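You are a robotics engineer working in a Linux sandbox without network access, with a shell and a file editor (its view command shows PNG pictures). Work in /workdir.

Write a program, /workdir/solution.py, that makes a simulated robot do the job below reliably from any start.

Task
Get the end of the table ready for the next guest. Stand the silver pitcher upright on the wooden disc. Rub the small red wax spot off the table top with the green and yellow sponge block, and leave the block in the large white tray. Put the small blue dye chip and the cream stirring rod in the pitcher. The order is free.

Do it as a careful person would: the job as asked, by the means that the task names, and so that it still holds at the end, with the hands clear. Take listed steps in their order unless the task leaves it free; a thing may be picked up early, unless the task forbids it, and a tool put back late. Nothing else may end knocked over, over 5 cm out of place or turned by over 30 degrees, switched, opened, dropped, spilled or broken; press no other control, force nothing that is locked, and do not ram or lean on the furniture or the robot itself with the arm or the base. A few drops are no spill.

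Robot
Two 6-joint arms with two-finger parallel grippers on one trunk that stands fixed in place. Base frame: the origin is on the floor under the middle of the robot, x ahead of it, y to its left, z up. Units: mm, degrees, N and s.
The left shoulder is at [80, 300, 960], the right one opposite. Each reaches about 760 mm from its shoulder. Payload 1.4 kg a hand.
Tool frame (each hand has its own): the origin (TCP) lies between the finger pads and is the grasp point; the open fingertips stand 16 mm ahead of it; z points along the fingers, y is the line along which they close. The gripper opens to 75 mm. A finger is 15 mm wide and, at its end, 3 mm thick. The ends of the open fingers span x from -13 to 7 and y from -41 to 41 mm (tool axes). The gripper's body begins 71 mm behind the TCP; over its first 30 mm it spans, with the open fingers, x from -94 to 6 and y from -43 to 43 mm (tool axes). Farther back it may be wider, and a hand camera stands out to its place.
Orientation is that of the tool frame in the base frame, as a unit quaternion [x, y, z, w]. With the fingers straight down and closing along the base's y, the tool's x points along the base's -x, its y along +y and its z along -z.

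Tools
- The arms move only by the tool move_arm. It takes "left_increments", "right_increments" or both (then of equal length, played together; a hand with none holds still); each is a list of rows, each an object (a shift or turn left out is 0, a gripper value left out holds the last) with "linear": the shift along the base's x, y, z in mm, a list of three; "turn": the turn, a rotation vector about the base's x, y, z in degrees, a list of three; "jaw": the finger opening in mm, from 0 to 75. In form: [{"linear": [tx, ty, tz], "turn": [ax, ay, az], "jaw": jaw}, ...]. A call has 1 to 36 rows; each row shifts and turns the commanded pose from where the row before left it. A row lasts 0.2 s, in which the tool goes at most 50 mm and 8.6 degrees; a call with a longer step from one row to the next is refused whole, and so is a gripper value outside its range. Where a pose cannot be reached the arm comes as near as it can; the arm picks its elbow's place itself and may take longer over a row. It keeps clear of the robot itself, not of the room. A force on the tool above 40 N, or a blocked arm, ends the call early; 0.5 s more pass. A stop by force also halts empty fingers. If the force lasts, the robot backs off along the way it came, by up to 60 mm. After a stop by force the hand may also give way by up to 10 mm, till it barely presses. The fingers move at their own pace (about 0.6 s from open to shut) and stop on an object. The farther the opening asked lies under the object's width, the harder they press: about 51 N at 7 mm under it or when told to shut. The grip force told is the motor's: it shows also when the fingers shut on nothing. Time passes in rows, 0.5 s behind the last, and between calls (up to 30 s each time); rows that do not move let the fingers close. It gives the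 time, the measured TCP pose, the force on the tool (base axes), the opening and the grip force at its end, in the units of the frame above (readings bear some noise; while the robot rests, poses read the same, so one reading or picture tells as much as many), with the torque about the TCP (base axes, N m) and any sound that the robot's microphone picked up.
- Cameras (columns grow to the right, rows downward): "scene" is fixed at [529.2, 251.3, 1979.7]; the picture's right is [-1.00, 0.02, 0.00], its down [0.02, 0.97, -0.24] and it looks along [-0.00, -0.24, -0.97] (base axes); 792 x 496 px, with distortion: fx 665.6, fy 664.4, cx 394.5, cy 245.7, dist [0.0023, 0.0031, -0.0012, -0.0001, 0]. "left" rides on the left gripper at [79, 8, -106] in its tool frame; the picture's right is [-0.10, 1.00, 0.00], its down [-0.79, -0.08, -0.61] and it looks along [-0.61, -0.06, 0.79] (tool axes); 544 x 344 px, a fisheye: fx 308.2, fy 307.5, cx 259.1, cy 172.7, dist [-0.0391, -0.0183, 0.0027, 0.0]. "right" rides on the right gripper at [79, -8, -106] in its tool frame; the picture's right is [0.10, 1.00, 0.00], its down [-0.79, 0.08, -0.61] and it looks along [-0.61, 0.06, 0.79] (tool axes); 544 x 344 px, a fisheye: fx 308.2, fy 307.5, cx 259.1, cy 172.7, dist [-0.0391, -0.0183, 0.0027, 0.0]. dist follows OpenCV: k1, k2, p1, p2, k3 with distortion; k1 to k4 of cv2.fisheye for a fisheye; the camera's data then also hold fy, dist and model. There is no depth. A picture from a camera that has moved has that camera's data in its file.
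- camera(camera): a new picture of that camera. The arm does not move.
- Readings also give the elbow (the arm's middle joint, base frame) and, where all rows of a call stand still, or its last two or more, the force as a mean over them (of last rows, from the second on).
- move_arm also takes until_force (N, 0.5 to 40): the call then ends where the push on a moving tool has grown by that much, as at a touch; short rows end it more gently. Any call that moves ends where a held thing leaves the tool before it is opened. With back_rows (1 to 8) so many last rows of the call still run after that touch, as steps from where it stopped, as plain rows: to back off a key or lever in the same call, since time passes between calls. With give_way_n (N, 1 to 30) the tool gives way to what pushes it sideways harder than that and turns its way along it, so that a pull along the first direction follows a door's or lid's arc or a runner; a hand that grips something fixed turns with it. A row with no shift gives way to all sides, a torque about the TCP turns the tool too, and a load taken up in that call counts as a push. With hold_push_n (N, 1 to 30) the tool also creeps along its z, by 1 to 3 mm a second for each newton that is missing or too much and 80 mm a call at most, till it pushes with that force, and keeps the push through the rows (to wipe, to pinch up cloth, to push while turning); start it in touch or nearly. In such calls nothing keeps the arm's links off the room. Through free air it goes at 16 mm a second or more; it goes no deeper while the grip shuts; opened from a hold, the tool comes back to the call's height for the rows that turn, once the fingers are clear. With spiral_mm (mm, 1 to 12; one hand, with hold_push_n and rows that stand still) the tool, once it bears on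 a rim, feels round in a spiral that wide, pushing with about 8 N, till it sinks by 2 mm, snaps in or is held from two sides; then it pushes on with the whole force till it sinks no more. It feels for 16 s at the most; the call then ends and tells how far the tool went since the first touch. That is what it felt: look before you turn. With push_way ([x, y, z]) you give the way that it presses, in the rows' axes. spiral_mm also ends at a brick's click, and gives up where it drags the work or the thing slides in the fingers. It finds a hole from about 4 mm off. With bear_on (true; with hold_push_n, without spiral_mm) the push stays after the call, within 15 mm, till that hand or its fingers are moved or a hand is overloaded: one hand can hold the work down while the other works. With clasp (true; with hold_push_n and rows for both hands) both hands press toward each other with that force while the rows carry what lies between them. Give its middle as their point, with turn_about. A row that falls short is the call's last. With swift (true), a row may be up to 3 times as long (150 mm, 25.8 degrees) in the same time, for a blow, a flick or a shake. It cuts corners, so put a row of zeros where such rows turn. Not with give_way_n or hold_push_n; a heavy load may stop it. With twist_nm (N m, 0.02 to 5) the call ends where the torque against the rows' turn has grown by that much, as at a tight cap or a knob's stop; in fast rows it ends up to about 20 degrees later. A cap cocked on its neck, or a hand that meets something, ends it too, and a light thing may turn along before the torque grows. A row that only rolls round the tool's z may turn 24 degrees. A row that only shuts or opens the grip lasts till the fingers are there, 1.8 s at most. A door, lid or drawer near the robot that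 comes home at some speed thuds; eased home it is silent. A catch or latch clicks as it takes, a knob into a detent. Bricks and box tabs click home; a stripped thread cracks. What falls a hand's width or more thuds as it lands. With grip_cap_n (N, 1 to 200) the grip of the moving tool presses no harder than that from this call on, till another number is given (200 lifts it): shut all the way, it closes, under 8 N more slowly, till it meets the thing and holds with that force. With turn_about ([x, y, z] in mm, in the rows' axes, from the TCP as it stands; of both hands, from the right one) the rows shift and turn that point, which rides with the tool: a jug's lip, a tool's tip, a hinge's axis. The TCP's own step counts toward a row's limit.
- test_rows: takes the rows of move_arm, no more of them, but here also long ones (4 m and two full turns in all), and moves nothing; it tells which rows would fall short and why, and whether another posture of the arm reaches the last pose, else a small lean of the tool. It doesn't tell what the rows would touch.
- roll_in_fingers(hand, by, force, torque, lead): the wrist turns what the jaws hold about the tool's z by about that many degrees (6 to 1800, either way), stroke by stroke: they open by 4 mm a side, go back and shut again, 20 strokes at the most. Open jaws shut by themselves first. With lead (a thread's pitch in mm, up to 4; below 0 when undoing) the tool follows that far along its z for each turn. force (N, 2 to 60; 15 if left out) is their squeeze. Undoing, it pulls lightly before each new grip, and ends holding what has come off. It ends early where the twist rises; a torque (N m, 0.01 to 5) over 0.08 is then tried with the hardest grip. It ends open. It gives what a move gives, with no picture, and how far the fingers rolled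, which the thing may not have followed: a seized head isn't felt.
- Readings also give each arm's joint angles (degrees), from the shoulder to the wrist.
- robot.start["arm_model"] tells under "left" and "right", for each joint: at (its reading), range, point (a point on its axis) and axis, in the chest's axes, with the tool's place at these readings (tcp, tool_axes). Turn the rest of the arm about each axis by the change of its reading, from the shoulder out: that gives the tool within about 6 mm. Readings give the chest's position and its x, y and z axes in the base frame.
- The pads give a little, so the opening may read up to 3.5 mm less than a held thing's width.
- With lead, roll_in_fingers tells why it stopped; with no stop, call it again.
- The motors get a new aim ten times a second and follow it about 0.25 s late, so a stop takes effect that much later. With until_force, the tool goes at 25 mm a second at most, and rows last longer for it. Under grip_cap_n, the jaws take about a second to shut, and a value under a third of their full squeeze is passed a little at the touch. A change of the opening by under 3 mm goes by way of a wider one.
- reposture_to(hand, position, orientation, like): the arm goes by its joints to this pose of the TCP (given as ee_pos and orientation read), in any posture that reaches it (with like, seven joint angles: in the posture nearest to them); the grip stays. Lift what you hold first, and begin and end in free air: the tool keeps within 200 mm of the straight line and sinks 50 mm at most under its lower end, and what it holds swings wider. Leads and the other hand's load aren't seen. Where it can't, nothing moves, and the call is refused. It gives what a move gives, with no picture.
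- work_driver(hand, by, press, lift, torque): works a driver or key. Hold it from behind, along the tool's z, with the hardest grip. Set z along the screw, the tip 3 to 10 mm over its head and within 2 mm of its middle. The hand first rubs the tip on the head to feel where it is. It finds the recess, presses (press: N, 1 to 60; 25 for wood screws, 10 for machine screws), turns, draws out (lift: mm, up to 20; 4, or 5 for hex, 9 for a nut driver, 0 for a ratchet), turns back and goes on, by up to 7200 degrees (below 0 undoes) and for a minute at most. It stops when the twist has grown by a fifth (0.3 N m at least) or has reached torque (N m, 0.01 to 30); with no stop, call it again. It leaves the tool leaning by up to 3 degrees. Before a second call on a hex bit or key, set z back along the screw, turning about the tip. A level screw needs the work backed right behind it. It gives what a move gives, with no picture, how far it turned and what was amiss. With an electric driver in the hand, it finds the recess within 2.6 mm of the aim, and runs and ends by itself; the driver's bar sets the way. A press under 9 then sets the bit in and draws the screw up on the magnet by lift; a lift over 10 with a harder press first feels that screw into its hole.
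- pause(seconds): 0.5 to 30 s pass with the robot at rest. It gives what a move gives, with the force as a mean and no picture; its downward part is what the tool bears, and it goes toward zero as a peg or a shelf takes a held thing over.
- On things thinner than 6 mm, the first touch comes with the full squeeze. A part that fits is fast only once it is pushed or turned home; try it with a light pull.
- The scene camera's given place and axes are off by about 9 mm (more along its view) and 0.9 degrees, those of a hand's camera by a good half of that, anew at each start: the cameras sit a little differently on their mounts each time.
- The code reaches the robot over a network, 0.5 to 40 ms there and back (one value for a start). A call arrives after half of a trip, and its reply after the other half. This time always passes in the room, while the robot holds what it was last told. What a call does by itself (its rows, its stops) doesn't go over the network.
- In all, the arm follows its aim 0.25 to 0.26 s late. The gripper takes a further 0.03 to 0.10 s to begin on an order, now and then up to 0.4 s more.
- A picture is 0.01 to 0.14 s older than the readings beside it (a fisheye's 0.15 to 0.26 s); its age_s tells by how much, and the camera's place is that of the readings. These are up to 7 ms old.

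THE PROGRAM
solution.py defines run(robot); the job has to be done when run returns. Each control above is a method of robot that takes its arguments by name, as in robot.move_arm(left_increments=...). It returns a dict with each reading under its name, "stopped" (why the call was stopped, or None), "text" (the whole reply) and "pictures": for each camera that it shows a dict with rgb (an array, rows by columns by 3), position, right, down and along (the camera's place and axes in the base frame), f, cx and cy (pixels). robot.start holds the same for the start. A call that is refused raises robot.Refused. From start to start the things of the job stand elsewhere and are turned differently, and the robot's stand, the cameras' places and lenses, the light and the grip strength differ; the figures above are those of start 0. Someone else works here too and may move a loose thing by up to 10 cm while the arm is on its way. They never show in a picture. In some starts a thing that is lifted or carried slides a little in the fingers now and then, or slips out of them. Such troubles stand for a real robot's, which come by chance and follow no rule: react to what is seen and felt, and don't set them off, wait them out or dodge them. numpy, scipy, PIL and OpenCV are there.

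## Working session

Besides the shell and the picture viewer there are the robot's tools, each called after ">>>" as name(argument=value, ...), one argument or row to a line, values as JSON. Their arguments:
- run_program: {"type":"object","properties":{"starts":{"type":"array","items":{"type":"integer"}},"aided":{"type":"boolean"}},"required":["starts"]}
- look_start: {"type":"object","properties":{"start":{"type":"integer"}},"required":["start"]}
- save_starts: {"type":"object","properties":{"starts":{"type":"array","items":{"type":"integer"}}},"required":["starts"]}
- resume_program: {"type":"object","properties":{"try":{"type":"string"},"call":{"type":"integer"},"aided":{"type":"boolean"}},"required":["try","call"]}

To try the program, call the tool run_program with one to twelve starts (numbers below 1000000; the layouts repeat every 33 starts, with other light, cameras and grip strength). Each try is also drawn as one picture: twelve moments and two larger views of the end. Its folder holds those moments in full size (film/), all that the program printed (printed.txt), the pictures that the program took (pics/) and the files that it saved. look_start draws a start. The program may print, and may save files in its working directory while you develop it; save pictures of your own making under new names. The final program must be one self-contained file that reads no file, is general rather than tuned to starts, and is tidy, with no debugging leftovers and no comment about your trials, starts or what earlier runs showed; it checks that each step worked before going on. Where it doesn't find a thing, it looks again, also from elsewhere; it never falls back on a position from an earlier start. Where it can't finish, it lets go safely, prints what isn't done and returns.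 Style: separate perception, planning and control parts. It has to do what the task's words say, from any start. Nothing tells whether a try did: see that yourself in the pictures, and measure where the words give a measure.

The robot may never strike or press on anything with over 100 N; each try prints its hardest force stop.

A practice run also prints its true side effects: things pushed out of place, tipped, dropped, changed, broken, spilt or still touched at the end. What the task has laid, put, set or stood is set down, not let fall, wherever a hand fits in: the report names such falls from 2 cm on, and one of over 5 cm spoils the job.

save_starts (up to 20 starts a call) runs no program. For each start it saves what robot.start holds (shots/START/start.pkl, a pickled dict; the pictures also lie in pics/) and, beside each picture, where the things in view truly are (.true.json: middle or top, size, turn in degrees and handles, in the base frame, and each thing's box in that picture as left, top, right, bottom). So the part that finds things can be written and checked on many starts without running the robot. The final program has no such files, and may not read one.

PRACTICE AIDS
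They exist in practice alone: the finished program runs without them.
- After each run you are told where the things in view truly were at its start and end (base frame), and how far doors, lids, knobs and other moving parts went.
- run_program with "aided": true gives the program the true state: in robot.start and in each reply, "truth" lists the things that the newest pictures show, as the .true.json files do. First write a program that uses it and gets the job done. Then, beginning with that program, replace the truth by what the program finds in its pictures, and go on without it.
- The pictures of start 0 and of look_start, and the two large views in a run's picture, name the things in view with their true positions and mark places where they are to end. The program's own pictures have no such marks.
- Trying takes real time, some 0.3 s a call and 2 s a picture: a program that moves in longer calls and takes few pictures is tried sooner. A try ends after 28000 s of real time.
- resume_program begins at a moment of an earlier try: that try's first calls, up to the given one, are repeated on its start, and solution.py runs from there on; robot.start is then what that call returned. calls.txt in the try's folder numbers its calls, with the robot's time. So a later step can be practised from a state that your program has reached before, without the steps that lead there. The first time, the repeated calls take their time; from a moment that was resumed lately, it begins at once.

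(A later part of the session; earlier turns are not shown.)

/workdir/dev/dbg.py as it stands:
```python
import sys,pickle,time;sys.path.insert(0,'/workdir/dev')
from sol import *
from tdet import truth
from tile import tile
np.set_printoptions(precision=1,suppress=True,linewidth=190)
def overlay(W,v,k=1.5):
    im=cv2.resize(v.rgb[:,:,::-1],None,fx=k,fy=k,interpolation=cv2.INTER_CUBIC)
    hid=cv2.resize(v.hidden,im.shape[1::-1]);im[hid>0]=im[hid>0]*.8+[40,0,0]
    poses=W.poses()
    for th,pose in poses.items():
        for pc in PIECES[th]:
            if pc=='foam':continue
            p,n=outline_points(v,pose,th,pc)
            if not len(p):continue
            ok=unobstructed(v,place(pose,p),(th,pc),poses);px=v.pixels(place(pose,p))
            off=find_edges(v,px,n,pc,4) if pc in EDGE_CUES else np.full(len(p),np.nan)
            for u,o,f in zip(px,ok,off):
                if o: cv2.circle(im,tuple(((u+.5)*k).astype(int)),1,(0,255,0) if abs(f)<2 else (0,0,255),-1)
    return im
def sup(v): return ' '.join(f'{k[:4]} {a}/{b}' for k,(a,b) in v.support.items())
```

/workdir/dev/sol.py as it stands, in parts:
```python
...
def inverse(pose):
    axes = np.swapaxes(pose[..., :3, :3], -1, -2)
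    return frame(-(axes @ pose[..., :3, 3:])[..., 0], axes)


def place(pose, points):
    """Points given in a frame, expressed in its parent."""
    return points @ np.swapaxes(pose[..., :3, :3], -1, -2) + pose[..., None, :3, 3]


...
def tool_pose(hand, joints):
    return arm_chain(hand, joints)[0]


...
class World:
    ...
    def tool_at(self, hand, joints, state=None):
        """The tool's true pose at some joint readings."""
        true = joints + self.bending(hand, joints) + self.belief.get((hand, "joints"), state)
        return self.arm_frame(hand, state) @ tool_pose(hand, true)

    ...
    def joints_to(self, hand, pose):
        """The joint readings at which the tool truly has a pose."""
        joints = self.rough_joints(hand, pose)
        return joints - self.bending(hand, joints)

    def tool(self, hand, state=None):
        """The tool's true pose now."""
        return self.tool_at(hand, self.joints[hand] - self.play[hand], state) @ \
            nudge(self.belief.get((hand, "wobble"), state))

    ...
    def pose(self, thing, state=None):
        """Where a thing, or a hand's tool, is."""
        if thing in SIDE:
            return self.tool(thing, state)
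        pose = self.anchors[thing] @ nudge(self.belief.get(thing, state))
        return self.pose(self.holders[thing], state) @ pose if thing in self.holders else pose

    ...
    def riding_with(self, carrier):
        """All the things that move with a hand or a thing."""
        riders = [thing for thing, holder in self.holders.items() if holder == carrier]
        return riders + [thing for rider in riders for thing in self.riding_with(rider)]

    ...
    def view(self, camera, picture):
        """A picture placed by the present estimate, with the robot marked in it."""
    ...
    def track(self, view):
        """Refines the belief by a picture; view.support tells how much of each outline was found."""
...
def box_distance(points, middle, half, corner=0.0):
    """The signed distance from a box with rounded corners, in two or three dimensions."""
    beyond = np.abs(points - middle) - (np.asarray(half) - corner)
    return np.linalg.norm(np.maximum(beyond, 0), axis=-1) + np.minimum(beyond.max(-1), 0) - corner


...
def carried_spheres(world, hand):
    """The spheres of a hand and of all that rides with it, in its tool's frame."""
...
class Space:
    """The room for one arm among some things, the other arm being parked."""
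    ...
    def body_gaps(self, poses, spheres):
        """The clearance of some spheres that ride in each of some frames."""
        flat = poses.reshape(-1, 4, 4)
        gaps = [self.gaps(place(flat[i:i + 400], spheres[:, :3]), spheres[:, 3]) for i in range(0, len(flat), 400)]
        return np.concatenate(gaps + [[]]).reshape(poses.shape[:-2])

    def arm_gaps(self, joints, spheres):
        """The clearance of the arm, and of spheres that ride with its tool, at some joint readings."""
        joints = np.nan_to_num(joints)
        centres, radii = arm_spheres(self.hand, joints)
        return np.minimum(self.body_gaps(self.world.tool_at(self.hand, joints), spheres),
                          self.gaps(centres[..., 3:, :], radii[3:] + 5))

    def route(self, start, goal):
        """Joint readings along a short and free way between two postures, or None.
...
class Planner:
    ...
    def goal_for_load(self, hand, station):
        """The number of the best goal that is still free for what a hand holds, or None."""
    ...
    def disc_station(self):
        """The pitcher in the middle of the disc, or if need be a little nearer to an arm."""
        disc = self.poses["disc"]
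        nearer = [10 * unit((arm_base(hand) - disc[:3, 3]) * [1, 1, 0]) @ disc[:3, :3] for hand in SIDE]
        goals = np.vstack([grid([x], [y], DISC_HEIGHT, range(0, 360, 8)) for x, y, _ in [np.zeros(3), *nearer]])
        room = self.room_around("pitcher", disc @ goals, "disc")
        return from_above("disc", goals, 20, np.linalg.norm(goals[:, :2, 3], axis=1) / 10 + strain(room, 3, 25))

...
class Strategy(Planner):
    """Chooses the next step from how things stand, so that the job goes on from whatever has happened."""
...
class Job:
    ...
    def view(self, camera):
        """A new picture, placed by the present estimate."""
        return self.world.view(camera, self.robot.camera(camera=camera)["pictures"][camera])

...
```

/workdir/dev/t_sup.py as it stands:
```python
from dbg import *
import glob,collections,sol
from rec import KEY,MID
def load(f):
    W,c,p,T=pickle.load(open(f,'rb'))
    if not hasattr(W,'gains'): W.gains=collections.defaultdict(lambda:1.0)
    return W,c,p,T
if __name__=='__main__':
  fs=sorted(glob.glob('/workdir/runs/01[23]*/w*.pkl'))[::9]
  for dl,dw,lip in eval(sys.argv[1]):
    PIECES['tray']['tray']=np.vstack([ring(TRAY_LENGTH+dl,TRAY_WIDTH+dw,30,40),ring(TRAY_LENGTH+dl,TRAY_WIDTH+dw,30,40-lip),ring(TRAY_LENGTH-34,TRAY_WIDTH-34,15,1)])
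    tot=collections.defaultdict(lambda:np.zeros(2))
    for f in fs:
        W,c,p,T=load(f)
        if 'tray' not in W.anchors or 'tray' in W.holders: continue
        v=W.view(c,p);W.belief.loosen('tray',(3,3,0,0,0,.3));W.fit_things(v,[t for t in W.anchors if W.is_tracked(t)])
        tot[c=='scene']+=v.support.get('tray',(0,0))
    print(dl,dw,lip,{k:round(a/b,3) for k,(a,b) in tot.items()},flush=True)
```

View /workdir/view/t.png

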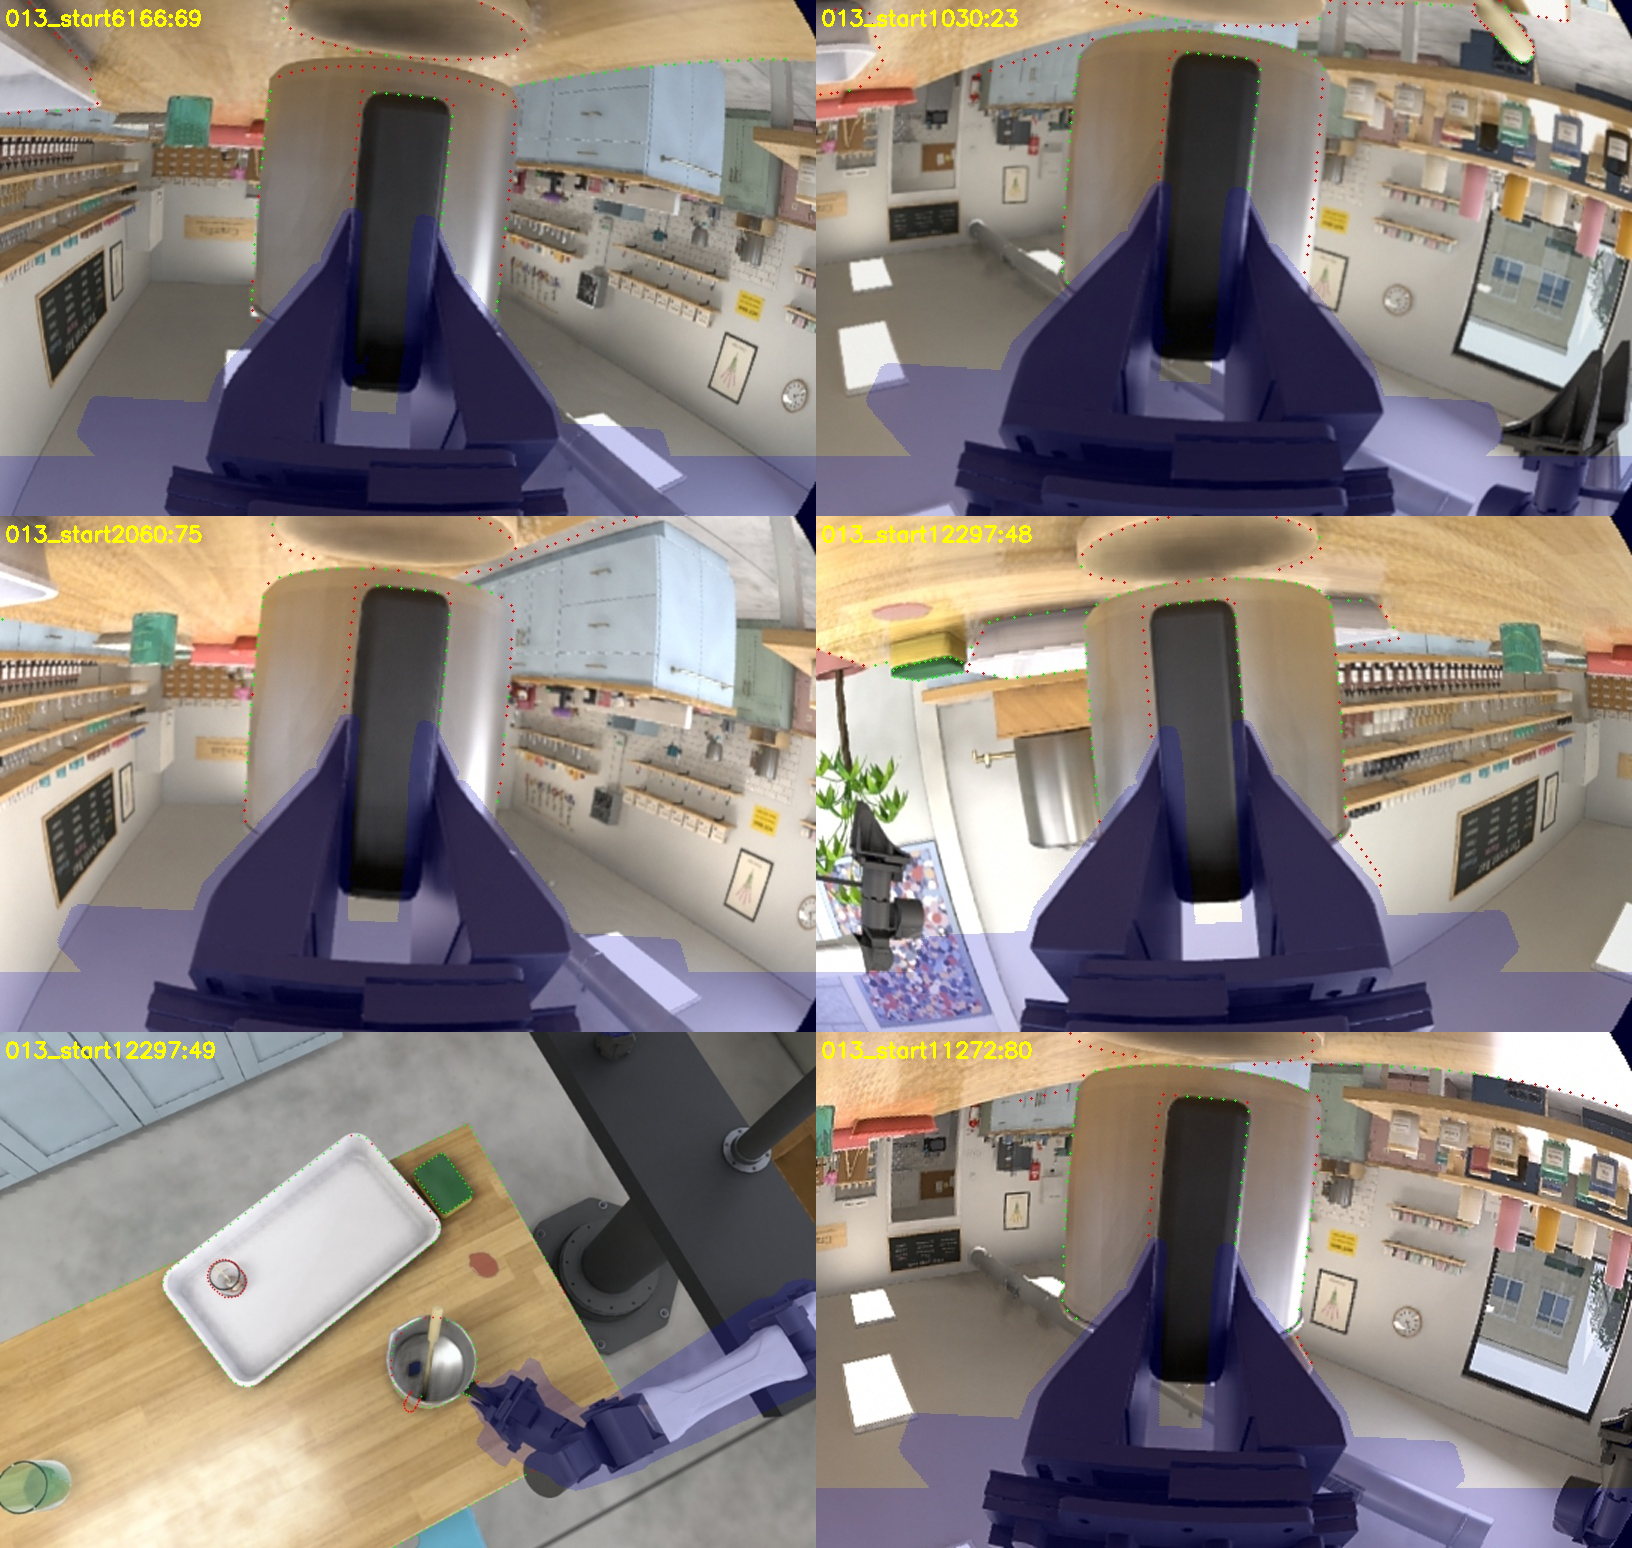

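```bash
cd /workdir/dev; cat > t1.py <<'E'
from t_sup import *
W,c,p,T=load('/workdir/runs/013_start6166/w078.pkl');W.track(W.view(c,p));h='right'
S=Strategy(W);st=S.disc_station();k=S.goal_for_load(h,st);grip=inverse(W.pose('pitcher'))@W.tool(h)
goal=W.joints_to(h,W.pose('disc')@st.entries[k]@grip);sp=Space(W,h,without=W.riding_with(h));r=sp.route(W.joints[h],goal)
g=sp.arm_gaps(r,carried_spheres(W,h));P=W.tool_at(h,r)@inverse(grip)
tr=Space(W,h,{'tray':W.pose('tray')}).body_gaps(P,BODIES['pitcher'])
for i in range(0,49,2): print(i,tool_pose(h,r[i])[:3,3],P[i,:3,3],'gap %.0f tray %.0f'%(g[i],tr[i]),'flat %.0f'%box_distance(place(inverse(W.pose('tray')),P[i,:3,3][None])[0,:2],0,(211,118),30))
E
python3 t1.py; grep -h "held pitcher" ../runs/01[23]*/full.txt | awk '{print}' | python3 -c "
import sys,re,numpy as np
A=[]
for l in sys.stdin:
    v=[float(x) for x in re.findall(r'-?\d+\.\d*',l)]
    A.append(v)
A=np.array(A)
for n,m in (('handle',A[:,0]>12),('rim',A[:,0]<12)):
    B=A[m];print(n,len(B),np.percentile(np.abs(B[:,2:]),[50,90,100],axis=0).round(1))
"
```

```text
0 [ 318.  -184.9  995.2] [ 353.5 -102.2  922. ] gap 21 tray 45 flat 131
2 [ 330.8 -182.7 1006. ] [ 368.1 -101.5  932.2] gap 32 tray 45 flat 117
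4 [ 343.8 -179.9 1016.4] [ 383.1 -100.3  941.9] gap 41 tray 43 flat 102
6 [ 357.  -176.3 1025.8] [398.3 -98.5 950.6] gap 31 tray 31 flat 88
8 [ 370.3 -172.1 1033.9] [413.7 -96.2 958. ] gap 24 tray 24 flat 73
10 [ 383.7 -167.1 1040.5] [429.3 -93.2 963.6] gap 24 tray 24 flat 59
12 [ 397.1 -161.3 1045.1] [444.9 -89.7 967.4] gap 27 tray 27 flat 46
14 [ 410.4 -154.8 1047.6] [460.5 -85.5 969.1] gap 28 tray 28 flat 35
16 [ 423.6 -147.5 1048.7] [476.  -80.8 969.3] gap 29 tray 29 flat 26
18 [ 436.6 -139.4 1049.8] [491.3 -75.3 969.5] gap 29 tray 29 flat 22
20 [ 449.4 -130.6 1050.9] [506.4 -69.3 969.7] gap 29 tray 29 flat 24
22 [ 461.7 -121.1 1051.9] [521.1 -62.6 970. ] gap 29 tray 29 flat 30
24 [ 473.7 -110.9 1053. ] [535.3 -55.3 970.3] gap 30 tray 30 flat 40
26 [ 485.2  -99.9 1054.1] [549.1 -47.4 970.6] gap 30 tray 30 flat 50
28 [ 496.1  -88.3 1055.1] [562.2 -38.9 971. ] gap 31 tray 31 flat 61
30 [ 506.5  -76.1 1056.2] [574.7 -29.9 971.5] gap 35 tray 35 flat 73
32 [ 516.2  -63.4 1057.2] [586.5 -20.3 972. ] gap 42 tray 42 flat 84
34 [ 525.2  -50.  1058.3] [597.5 -10.3 972.6] gap 45 tray 45 flat 96
36 [ 533.4  -36.3 1057.8] [607.7   0.2 971.7] gap 45 tray 45 flat 108
38 [ 540.8  -22.  1055.3] [616.9  11.1 968.9] gap 45 tray 45 flat 121
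40 [ 547.3   -7.5 1051. ] [625.2  22.4 964.2] gap 45 tray 45 flat 134
42 [ 553.     7.4 1045. ] [632.5  33.9 957.9] gap 44 tray 45 flat 146
44 [ 557.7   22.5 1037.6] [638.7  45.7 950.4] gap 37 tray 45 flat 159
46 [ 561.5   37.8 1029.4] [643.9  57.7 942. ] gap 29 tray 45 flat 172
48 [ 564.2   53.2 1020.8] [647.9  69.7 933.2] gap 20 tray 45 flat 184
handle 97 [[ 1.1  0.9  1.4  0.3  0.3  0.4]
 [ 2.4  2.7  3.2  1.2  2.   1.3]
 [ 7.6 13.  11.7  3.   5.   1.9]]
rim 66 [[1.3 0.8 1.1 0.5 0.3 0.5]
 [3.  2.9 2.6 1.6 1.4 2.6]
 [5.4 8.8 3.  3.  7.2 8.8]]
```

```bash
cd /workdir; wc -l parts/*; ls dev runs | head -80; cat dev/rec.py
```

```text
   270 parts/p0_base.py
   350 parts/p1_see.py
   252 parts/p2_fit.py
   386 parts/p3_world.py
   189 parts/p4_space.py
   637 parts/p5_plan.py
   136 parts/p6_arms.py
   300 parts/p7_job.py
  2520 total
dev:
__pycache__
ana.py
ana2.py
both.sh
build.py
crops.py
d.py
d2.py
dbg.py
drv.py
ed.py
errm.py
fake.py
fing.py
fing2.py
fl.sh
fs.py
geo0.py
kin.py
kin0.py
lg.py
mont.py
off.py
ortho.py
ov.py
ovs.py
prof.py
rec.py
rodv.py
sh.pkl
shape.py
sol.py
t1.py
t2.py
t_first.py
t_plan.py
t_str.py
t_sup.py
t_tab.py
t_track.py
t_vis.py
t_wax.py
tab.pkl
tdet.py
tile.py
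top.py
waxv.py
x1.py
x2.py
xp.py

runs:
003_start0
004_start0
005_start0
006_start0
007_start12
007_start18
007_start5
007_start9
008_start0
008_start5
008_start9
009_start0
009_start5
009_start9
010_start2
010_start3
010_start9
011_start0
011_start1
011_start2
011_start5
011_start6
011_start7
012_start0
012_start1
012_start2
012_start4
from dbg import *
import copy,traceback,glob,os
class Rec:
    """dev wrapper: records calls"""
    def __init__(s,r): s.r=r;s.start=r.start;s.Refused=r.Refused;s.log=[];s.job=None;s.truth=None;s.n=0;s.pic=None
    def move_arm(s,**k):
        rep=s.r.move_arm(**k);s.n+=1;h='left' if 'left_increments' in k else 'right';a=s.job.arms[h]
        s.log.append(dict(n=s.n,h=h,rows=len(k[h+'_increments']),first=k[h+'_increments'][0],last=k[h+'_increments'][-1]=={},aim=a.aim.copy(),wanted=a.wanted.copy(),lead=a.lead.copy(),trim=a.trim.copy(),lt=None if a.load_trim is None else a.load_trim.copy(),force=a.force.copy(),lever=a.lever.copy(),held=s.job.world.held(h),rep={x:v for x,v in rep.items() if x not in('pictures','truth')}))
        extra=[l for l in rep['text'].split('\n') if l and not l.startswith(('clock','left','right','chest','stops so far','stopped in'))]
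        if extra or rep['stopped']: print(f'   #{s.n} NOTE',rep['stopped'],' / '.join(extra)[:300])
        return rep
    def camera(s,**k):
        rep=s.r.camera(**k);s.n+=1;s.truth=rep.get('truth');s.pic=rep['pictures'][k['camera']];return rep
    def __getattr__(s,n): return getattr(s.r,n)
KEY=dict(pitcher='pitcher',disc='lid',tray='tray',chip='chip',rod='rod',sponge='sponge',jar='jar')
MID=dict(pitcher=(27.5,0,56),disc=(0,0,7),tray=(0,0,20),chip=(0,0,6),rod=(0,0,7),sponge=(0,0,16),jar=(0,0,25))
def errs(R,W,names=None):
    o=[]
    for th in names or KEY:
        for t in R.truth or []:
            if KEY[th] in t['name'] and th in W.anchors and not (th=='chip' and W.holders.get(th)=='pitcher'):
                e=place(W.pose(th),np.array([MID[th]],float))[0]-t['centre'];o.append(f"{th[:3]}({e[0]:.0f},{e[1]:.0f},{e[2]:.0f})"+(f"tilt {tilt_of(W.pose(th)):.0f}/{t.get('tilt')}" if th in W.holders and th in('pitcher','sponge') else ''))
    return ' '.join(o)
def d(t): 
    return f"{t.thing}>{'wax>'*(len(t.stations)>1)}{t.stations[-1].base} {t.cost:.1f}"+(f" {t.hand[0]}/{lean_of(t.grip):.0f}"+(f'+{t.tip}' if t.tip else '')+('H' if t.thing=='pitcher' and np.hypot(*t.grip[:2,3])>85 else '') if t.hand else '')
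class DJob(Job):
    def __init__(s,robot):
        R=Rec(robot);R.job=s;super().__init__(R);s.k=0;s.hist=[];s.brief=[];s.last={};s.free=set()
    def say(s,*a):
        t=' '.join(map(str,a));print(t);s.brief.append(t)
    def view(s,c):
        v=super().view(c);s.k+=1;W=copy.copy(s.world);W.readings={k:x for k,x in W.readings.items() if k not in('pictures','truth')}
        pickle.dump((W,c,s.robot.pic,s.robot.truth),open(f'w{s.k:03d}.pkl','wb'))
        for t in s.robot.truth or []:
            n=t['name'];p=np.array(t['centre'])
            if n in s.last and np.linalg.norm(p-s.last[n])>4 and n not in s.free and not any(KEY.get(x,x) in n for x in s.moving): s.say(f'   !! {n} moved',s.last[n],'->',p,f'before look {s.k}')
            s.last[n]=p;s.free.discard(n)
        for n in s.last:
            if any(KEY.get(x,x) in n for x in list(s.moving)+[k for k,h in s.world.holders.items() if h=='pitcher']): s.free.add(n)
        return v
    moving=()
    def look(s,c):
        v=super().look(c);W=s.world;cv2.imwrite(f'o{s.k:03d}_{c}.jpg',overlay(W,v));print(f'  {s.k} #{s.robot.n} t{W.readings["clock"]:.0f}',c,sup(v),'|',errs(s.robot,W))
        for th,h in W.holders.items():
            if h in SIDE: print('     held',th,W.opening(h),W.readings[h+'_finger_force'],W.belief.get(th))
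        return v
    def attempt(s,t):
        s.say(f'STEP #{s.robot.n} t{s.world.readings["clock"]:.0f}',d(t));s.load=s.planner().load(t.thing);s.moving=[];super().attempt(t);W=s.world
        s.say('   after:',errs(s.robot,W),'inside',W.seen_inside,'wax',None if W.wax is None else len(W.wax),'offdisc %.0f'%flat_distance(W.pose('pitcher'),W.pose('disc')) if t.stations[-1].base=='disc' and 'pitcher' in W.anchors else '')
    def approach(s,t):
        super().approach(t);s.moving=s.load+(['wick'] if t.thing=='tray' else []);tgt=s.world.pose(t.thing)@t.grip;print('     grip err',(inverse(tgt)@s.world.tool(t.hand))[:3,3],'%.1f'%gap_between(tgt,s.world.tool(t.hand))[1],'force',s.world.force(t.hand))
    def notice_moves(s,h,t):
        r=super().notice_moves(h,t)
        if r[0] or r[1]: s.say('   NOTICED',t,r,'look',s.k,errs(s.robot,s.world))
        return r
    def recover(s,h):
        s.say('   RECOVER',f'#{s.robot.n}',sys.exc_info()[1]);super().recover(h)
def run(robot):
    import sol,builtins
    J=DJob(robot);sol.Job=lambda r:J;out=open('full.txt','w',buffering=1);real=sys.stdout;sys.stdout=out
    try: sol.run(robot)
    except Exception: J.say(traceback.format_exc()[-700:])
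    finally:
        sys.stdout=real;out.close();pickle.dump(J.robot.log,open('log.pkl','wb'))
        print('\n'.join(l for l in J.brief if not l.startswith('   after')));print(open('full.txt').read().split('\n')[-2], 't=%.0f'%J.world.readings['clock'],'cpu %.0f'%time.process_time())
```

```bash
cd /workdir; cat parts/p7_job.py
```

```text
# ======================================================================================
# The job
# ======================================================================================

THINGS = ("tray", "pitcher", "disc", "jar", "sponge", "chip", "rod")
IN_HAND_SIGMA = {"pitcher": (2, 2, 2, 1.5, 1.5, 2), "rod": (3, 3, 3, 4, 4, 4)}
MOST_STEPS = 26


class Moved(Trouble):
    """A thing is not where it was last seen."""


def has_moved(thing, before, after):
    shift, angle = gap_between(before, after)
    return shift > 15 or thing in ("pitcher", "rod") and angle > 15


def parked(hand):
    return joints_for(hand, aimed_tool(hand, [300, 450 * SIDE[hand], 1100], 25))


class Job:
    """Looks, takes the step that the strategy chooses, and looks again, till nothing is left to do."""

    def __init__(self, robot):
        self.robot, self.world = robot, World(robot.start)
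        self.arms = {hand: Arm(robot, self.world, hand) for hand in SIDE}
        self.failures, self.doubted = [], set()

    def planner(self):
        return Strategy(self.world, self.failures)

    def run(self):
        """Tells what is left undone."""
        self.prepare()
        for _ in range(MOST_STEPS):
            step = self.planner().next_step()
            if not step.hand:
                break
            self.attempt(step)
        if self.planner().tray_back(last=True).hand:
            self.attempt(self.planner().tray_back(last=True))
        return self.planner().undone()

    def attempt(self, step):
        try:
            self.carry_out(step)
        except Trouble as trouble:
            print(f"With the {step.thing}: {trouble}.")
            if not isinstance(trouble, Moved):
                self.failures.append(step)
            self.recover(step.hand)
        self.park(step.hand)
        self.survey()

    # ---- looking

    def view(self, camera):
        """A new picture, placed by the present estimate."""
        return self.world.view(camera, self.robot.camera(camera=camera)["pictures"][camera])

    def look(self, camera):
        """A new picture that has refined the estimate."""
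        return self.world.track(self.view(camera))

    def prepare(self):
        """Gets the arms out of the scene camera's way, finds the things, and matches each arm with them."""
        world = self.world
        for hand, arm in self.arms.items():
            world.fit_mount(hand, self.robot.start["pictures"][hand])
            rise = arm.line_to(shifted(world.tool(hand), (990 - world.tool(hand)[2, 3]) * UP))
            arm.follow(np.vstack([rise[leeway(rise) > 2], parked(hand)]), QUICK)
        for _ in range(3):
            view = self.view("scene")
            if world.search(view, "table"):
                break
        else:
            raise Trouble("the table is not to be seen")
        for thing in THINGS:
            world.search(view, thing)
        world.check_wax(world.track(view))
        for hand in SIDE:
            for posture in self.planner().lookouts(hand)[:2]:
                self.arms[hand].travel(posture)
                self.look(hand)
            self.park(hand)
        self.survey()

    def survey(self):
        """Finds every thing anew with the scene camera, and what it does not show with the hands' cameras."""
        world, view = self.world, self.look("scene")
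        for thing in THINGS:
            gone = not world.search(view, thing) and world.is_absent(view, thing)
            if gone and thing not in ("tray", "disc", *world.holders):
                world.forget(thing)
        world.check_wax(view)
        for hand in SIDE:
            for posture in self.planner().lookouts(hand) if self.missing() else ():
                if self.missing():
                    self.seek(hand, posture)
            self.park(hand)

    def missing(self):
        return [thing for thing in THINGS if thing not in self.world.anchors and thing != "jar"] + \
            ["wax"] * (self.world.spot is None)

    def seek(self, hand, posture):
        try:
            self.arms[hand].travel(posture)
        except Trouble:
            return
        for camera in (hand, "scene"):
            view = self.look(camera)
            for thing in self.missing():
                self.world.check_wax(view) if thing == "wax" else self.world.search(view, thing)

    def notice_moves(self, hand, target):
        """Looks with a hand's camera and the scene's, and follows what has been moved.

        Tells which things have moved, and whether the target seems gone without showing elsewhere."""
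        def seems_gone(name):
            return any(world.is_absent(view, name) for view in views) and \
                not any(world.is_present(view, name) for view in views)

        world, before = self.world, self.world.poses()
        views = [self.look(hand), self.look("scene")]
        standing_free = [thing for thing in THINGS if thing in before and thing not in world.holders]
        if target in standing_free:
            world.refit(views[0], target)
        lost = [thing for thing in standing_free
                if seems_gone(thing) and not any(world.search(view, thing) for view in views[::-1])]
        return [thing for thing in standing_free if has_moved(thing, before[thing], world.pose(thing))], target in lost

    def confirm(self, hand, thing):
        """Makes sure that a thing is still in its place, and that nothing has been put in the way to it."""
        moved, lost = self.notice_moves(hand, thing)
        if moved:
            raise Moved(f"the {moved[0]} has been moved")
        if lost and thing not in self.doubted:
            self.doubted.add(thing)
            raise Moved(f"the {thing} does not show in its place")

    # ---- handling

    def park(self, hand):
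        if np.abs(self.world.joints[hand] - parked(hand)).max() > 4:
            self.arms[hand].travel(parked(hand))

    def carry_out(self, step):
        self.approach(step)
        if step.thing == "tray":
            self.slide_tray(step)
            return
        self.pick_up(step)
        if len(step.stations) > 1:
            self.wipe(step.hand)
        self.put_down(step.hand, step.stations[-1])

    def approach(self, step):
        """Brings the open fingers around a thing, looking twice on the way."""
        def target(back):
            return world.pose(thing) @ step.grip @ frame((0, 0, -back))

        world, thing, hand, arm = self.world, step.thing, step.hand, self.arms[step.hand]
        arm.set_jaws(HOLDS[thing].before)
        arm.travel(self.planner().viewpoint(hand, target(0)))
        self.confirm(hand, thing)
        arm.travel(world.joints_to(hand, target(STAND_OFF)))
        self.confirm(hand, thing)
        arm.move(target(STAND_OFF / 2), GENTLE, within=2.5)
        arm.move(target(0), GENTLE, within=2)
        self.doubted.discard(thing)

    def pick_up(self, step):
        world, thing, hand = self.world, step.thing, step.hand
        arm, hold = self.arms[hand], HOLDS[thing]
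        if not hold.widths[0] < arm.set_jaws(0, hold.squeeze) < hold.widths[1]:
            raise Trouble("the grip missed")
        lifted = self.planner().lifted(hand, thing, step.tip) @ step.grip
        world.put(thing, world.pose(thing), IN_HAND_SIGMA.get(thing, resting(3, 3)), hand)
        if thing == "pitcher":
            arm.exert(9.81 * PITCHER_MASS * UP, world.anchors["pitcher"][:3] @ [0, 0, 50, 1])
        arm.move(lifted, GENTLE, within=5)
        if world.is_tracked(thing):
            self.look(hand)

    def tool_for(self, hand, station, pose):
        """The tool's pose that brings its load to a pose of a station."""
        world = self.world
        grip = np.eye(4) if station.of_tool else inverse(world.pose(world.held(hand))) @ world.tool(hand)
        return world.pose(station.base) @ pose @ grip

    def bring(self, hand, station):
        """Brings a hand's load to the entry of the best goal, also if things have been moved meanwhile."""
        world, arm = self.world, self.arms[hand]
        for _ in range(4):
            choice = self.planner().goal_for_load(hand, station)
            if choice is None:
                raise Trouble("no place for it is in reach")
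            entry, goal = station.entries[choice], station.goals[choice]
            for short in (130, 0) if station.base != "table" else (0,):
                arm.travel(world.joints_to(hand, self.tool_for(hand, station, entry)), short)
                moved, lost = self.notice_moves(hand, station.base)
                if lost and station.base not in self.doubted:
                    self.doubted.add(station.base)
                    raise Moved(f"the {station.base} does not show in its place")
                if moved:
                    break
            else:
                arm.move(self.tool_for(hand, station, entry), GENTLE, within=2.5)
                return entry, goal
        raise Trouble("things do not stay in their places")

    def put_down(self, hand, station):
        world, arm, thing = self.world, self.arms[hand], self.world.held(hand)
        entry, goal = self.bring(hand, station)
        arm.move(self.tool_for(hand, station, between(entry, goal, [0.7])[0]), GENTLE, within=2.5)
        arm.move(self.tool_for(hand, station, goal), GENTLE, learn=0)
        arm.relax()
        arm.set_jaws(HOLDS[thing].after)
        if station.of_tool:
            world.put(thing, world.pose("pitcher"), resting(3, 3), "pitcher")
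            arm.move(self.tool_for(hand, station, entry), GENTLE)
        else:
            world.put(thing, world.pose(station.base) @ goal, resting(6, 6), "pitcher" if station.base == "pitcher" else None)
            arm.move(world.tool(hand) @ BACKED_OFF, GENTLE)
        if station.base == "pitcher":
            world.search_pitcher(self.look(hand), thing)

    def wipe(self, hand):
        """Presses the sponge on the wax and rubs in circles."""
        world, arm = self.world, self.arms[hand]
        station = self.planner().wax_station()
        down = self.tool_for(hand, station, self.bring(hand, station)[1])
        room = self.planner().room_around("sponge", shifted(world.pose("sponge"), down[:3, 3] - world.tool(hand)[:3, 3]))
        arm.move(down, GENTLE, learn=0)
        arm.exert(-5 * UP)
        turns = np.radians(np.arange(0, 1801, 30))
        radii = np.clip(room - 10, 6, 26) * np.minimum(1, np.minimum(0.4 + turns / 25, np.minimum(turns, turns[::-1])))
        strokes = np.stack([radii * np.cos(turns), radii * np.sin(turns), 0 * turns], 1)
        arm.follow(world.joints_to(hand, frame(down[:3, 3] + strokes, down[:3, :3])), STEADY, learn=0)
        world.rubbings += 1
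        arm.relax()
        arm.move(shifted(down, 30 * UP))

    def slide_tray(self, step):
        """Slides the tray over the table, with its wall loose between the fingers."""
        world, hand, arm, station = self.world, step.hand, self.arms[step.hand], step.stations[0]
        if world.tray_home is None:
            world.tray_home = inverse(world.pose("table")) @ world.pose("tray")
        arm.set_jaws(straddling_opening(step.grip), HOLDS["tray"].squeeze)
        for thing in set(self.planner().load("tray")) - set(world.holders):
            world.put(thing, world.pose(thing), resting(3, 3), hand if thing == "tray" else "tray")
        arm.exert((0, 0, 0))
        arm.move(self.tool_for(hand, station, station.goals[step.choices[0]]), GENTLE, within=15, learn=0.7)
        arm.relax()
        arm.set_jaws(HOLDS["tray"].after)
        world.let_go("tray", resting(10, 5))
        arm.move(world.tool(hand) @ BACKED_OFF, GENTLE)

    # ---- after trouble

    def recover(self, hand):
        """Sets down what a hand still holds, and draws the hand clear."""
        world, arm, thing = self.world, self.arms[hand], self.world.held(hand)
        if thing and thing != "tray" and not arm.has_lost_its_load():
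            try:
                arm.move(shifted(world.tool(hand), 15 * UP), GENTLE)
                return self.put_down(hand, self.planner().table_station(thing))
            except Trouble as trouble:
                print(f"In setting the {thing} down: {trouble}.")
        if world.held(hand):
            self.release(hand)
        arm.set_jaws(max(world.opening(hand), 40))
        arm.move(self.planner().way_out(hand), GENTLE)

    def release(self, hand):
        """Lowers a load on the spot if it is still in the fingers, and takes it to stand there."""
        world, arm, thing = self.world, self.arms[hand], self.world.held(hand)
        try:
            if not arm.has_lost_its_load():
                lowest = place(world.pose(thing), BODIES[thing][:, :3])[:, 2].min()
                arm.move(shifted(world.tool(hand), (world.support_z(world.pose(thing)[:3, 3]) - lowest) * UP), GENTLE)
        except Trouble as trouble:
            print(f"In lowering the {thing}: {trouble}.")
        world.let_go(thing, resting(20, 20))
        arm.relax()
        arm.set_jaws(HOLDS[thing].after)


def run(robot):
    job = Job(robot)
    try:
        undone = job.run()
    except Trouble as trouble:
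        undone = [str(trouble)] + (job.planner().undone() if "table" in job.world.anchors else [])
    print("Not done: " + "; ".join(undone) + "." if undone else "The job is done.")
```

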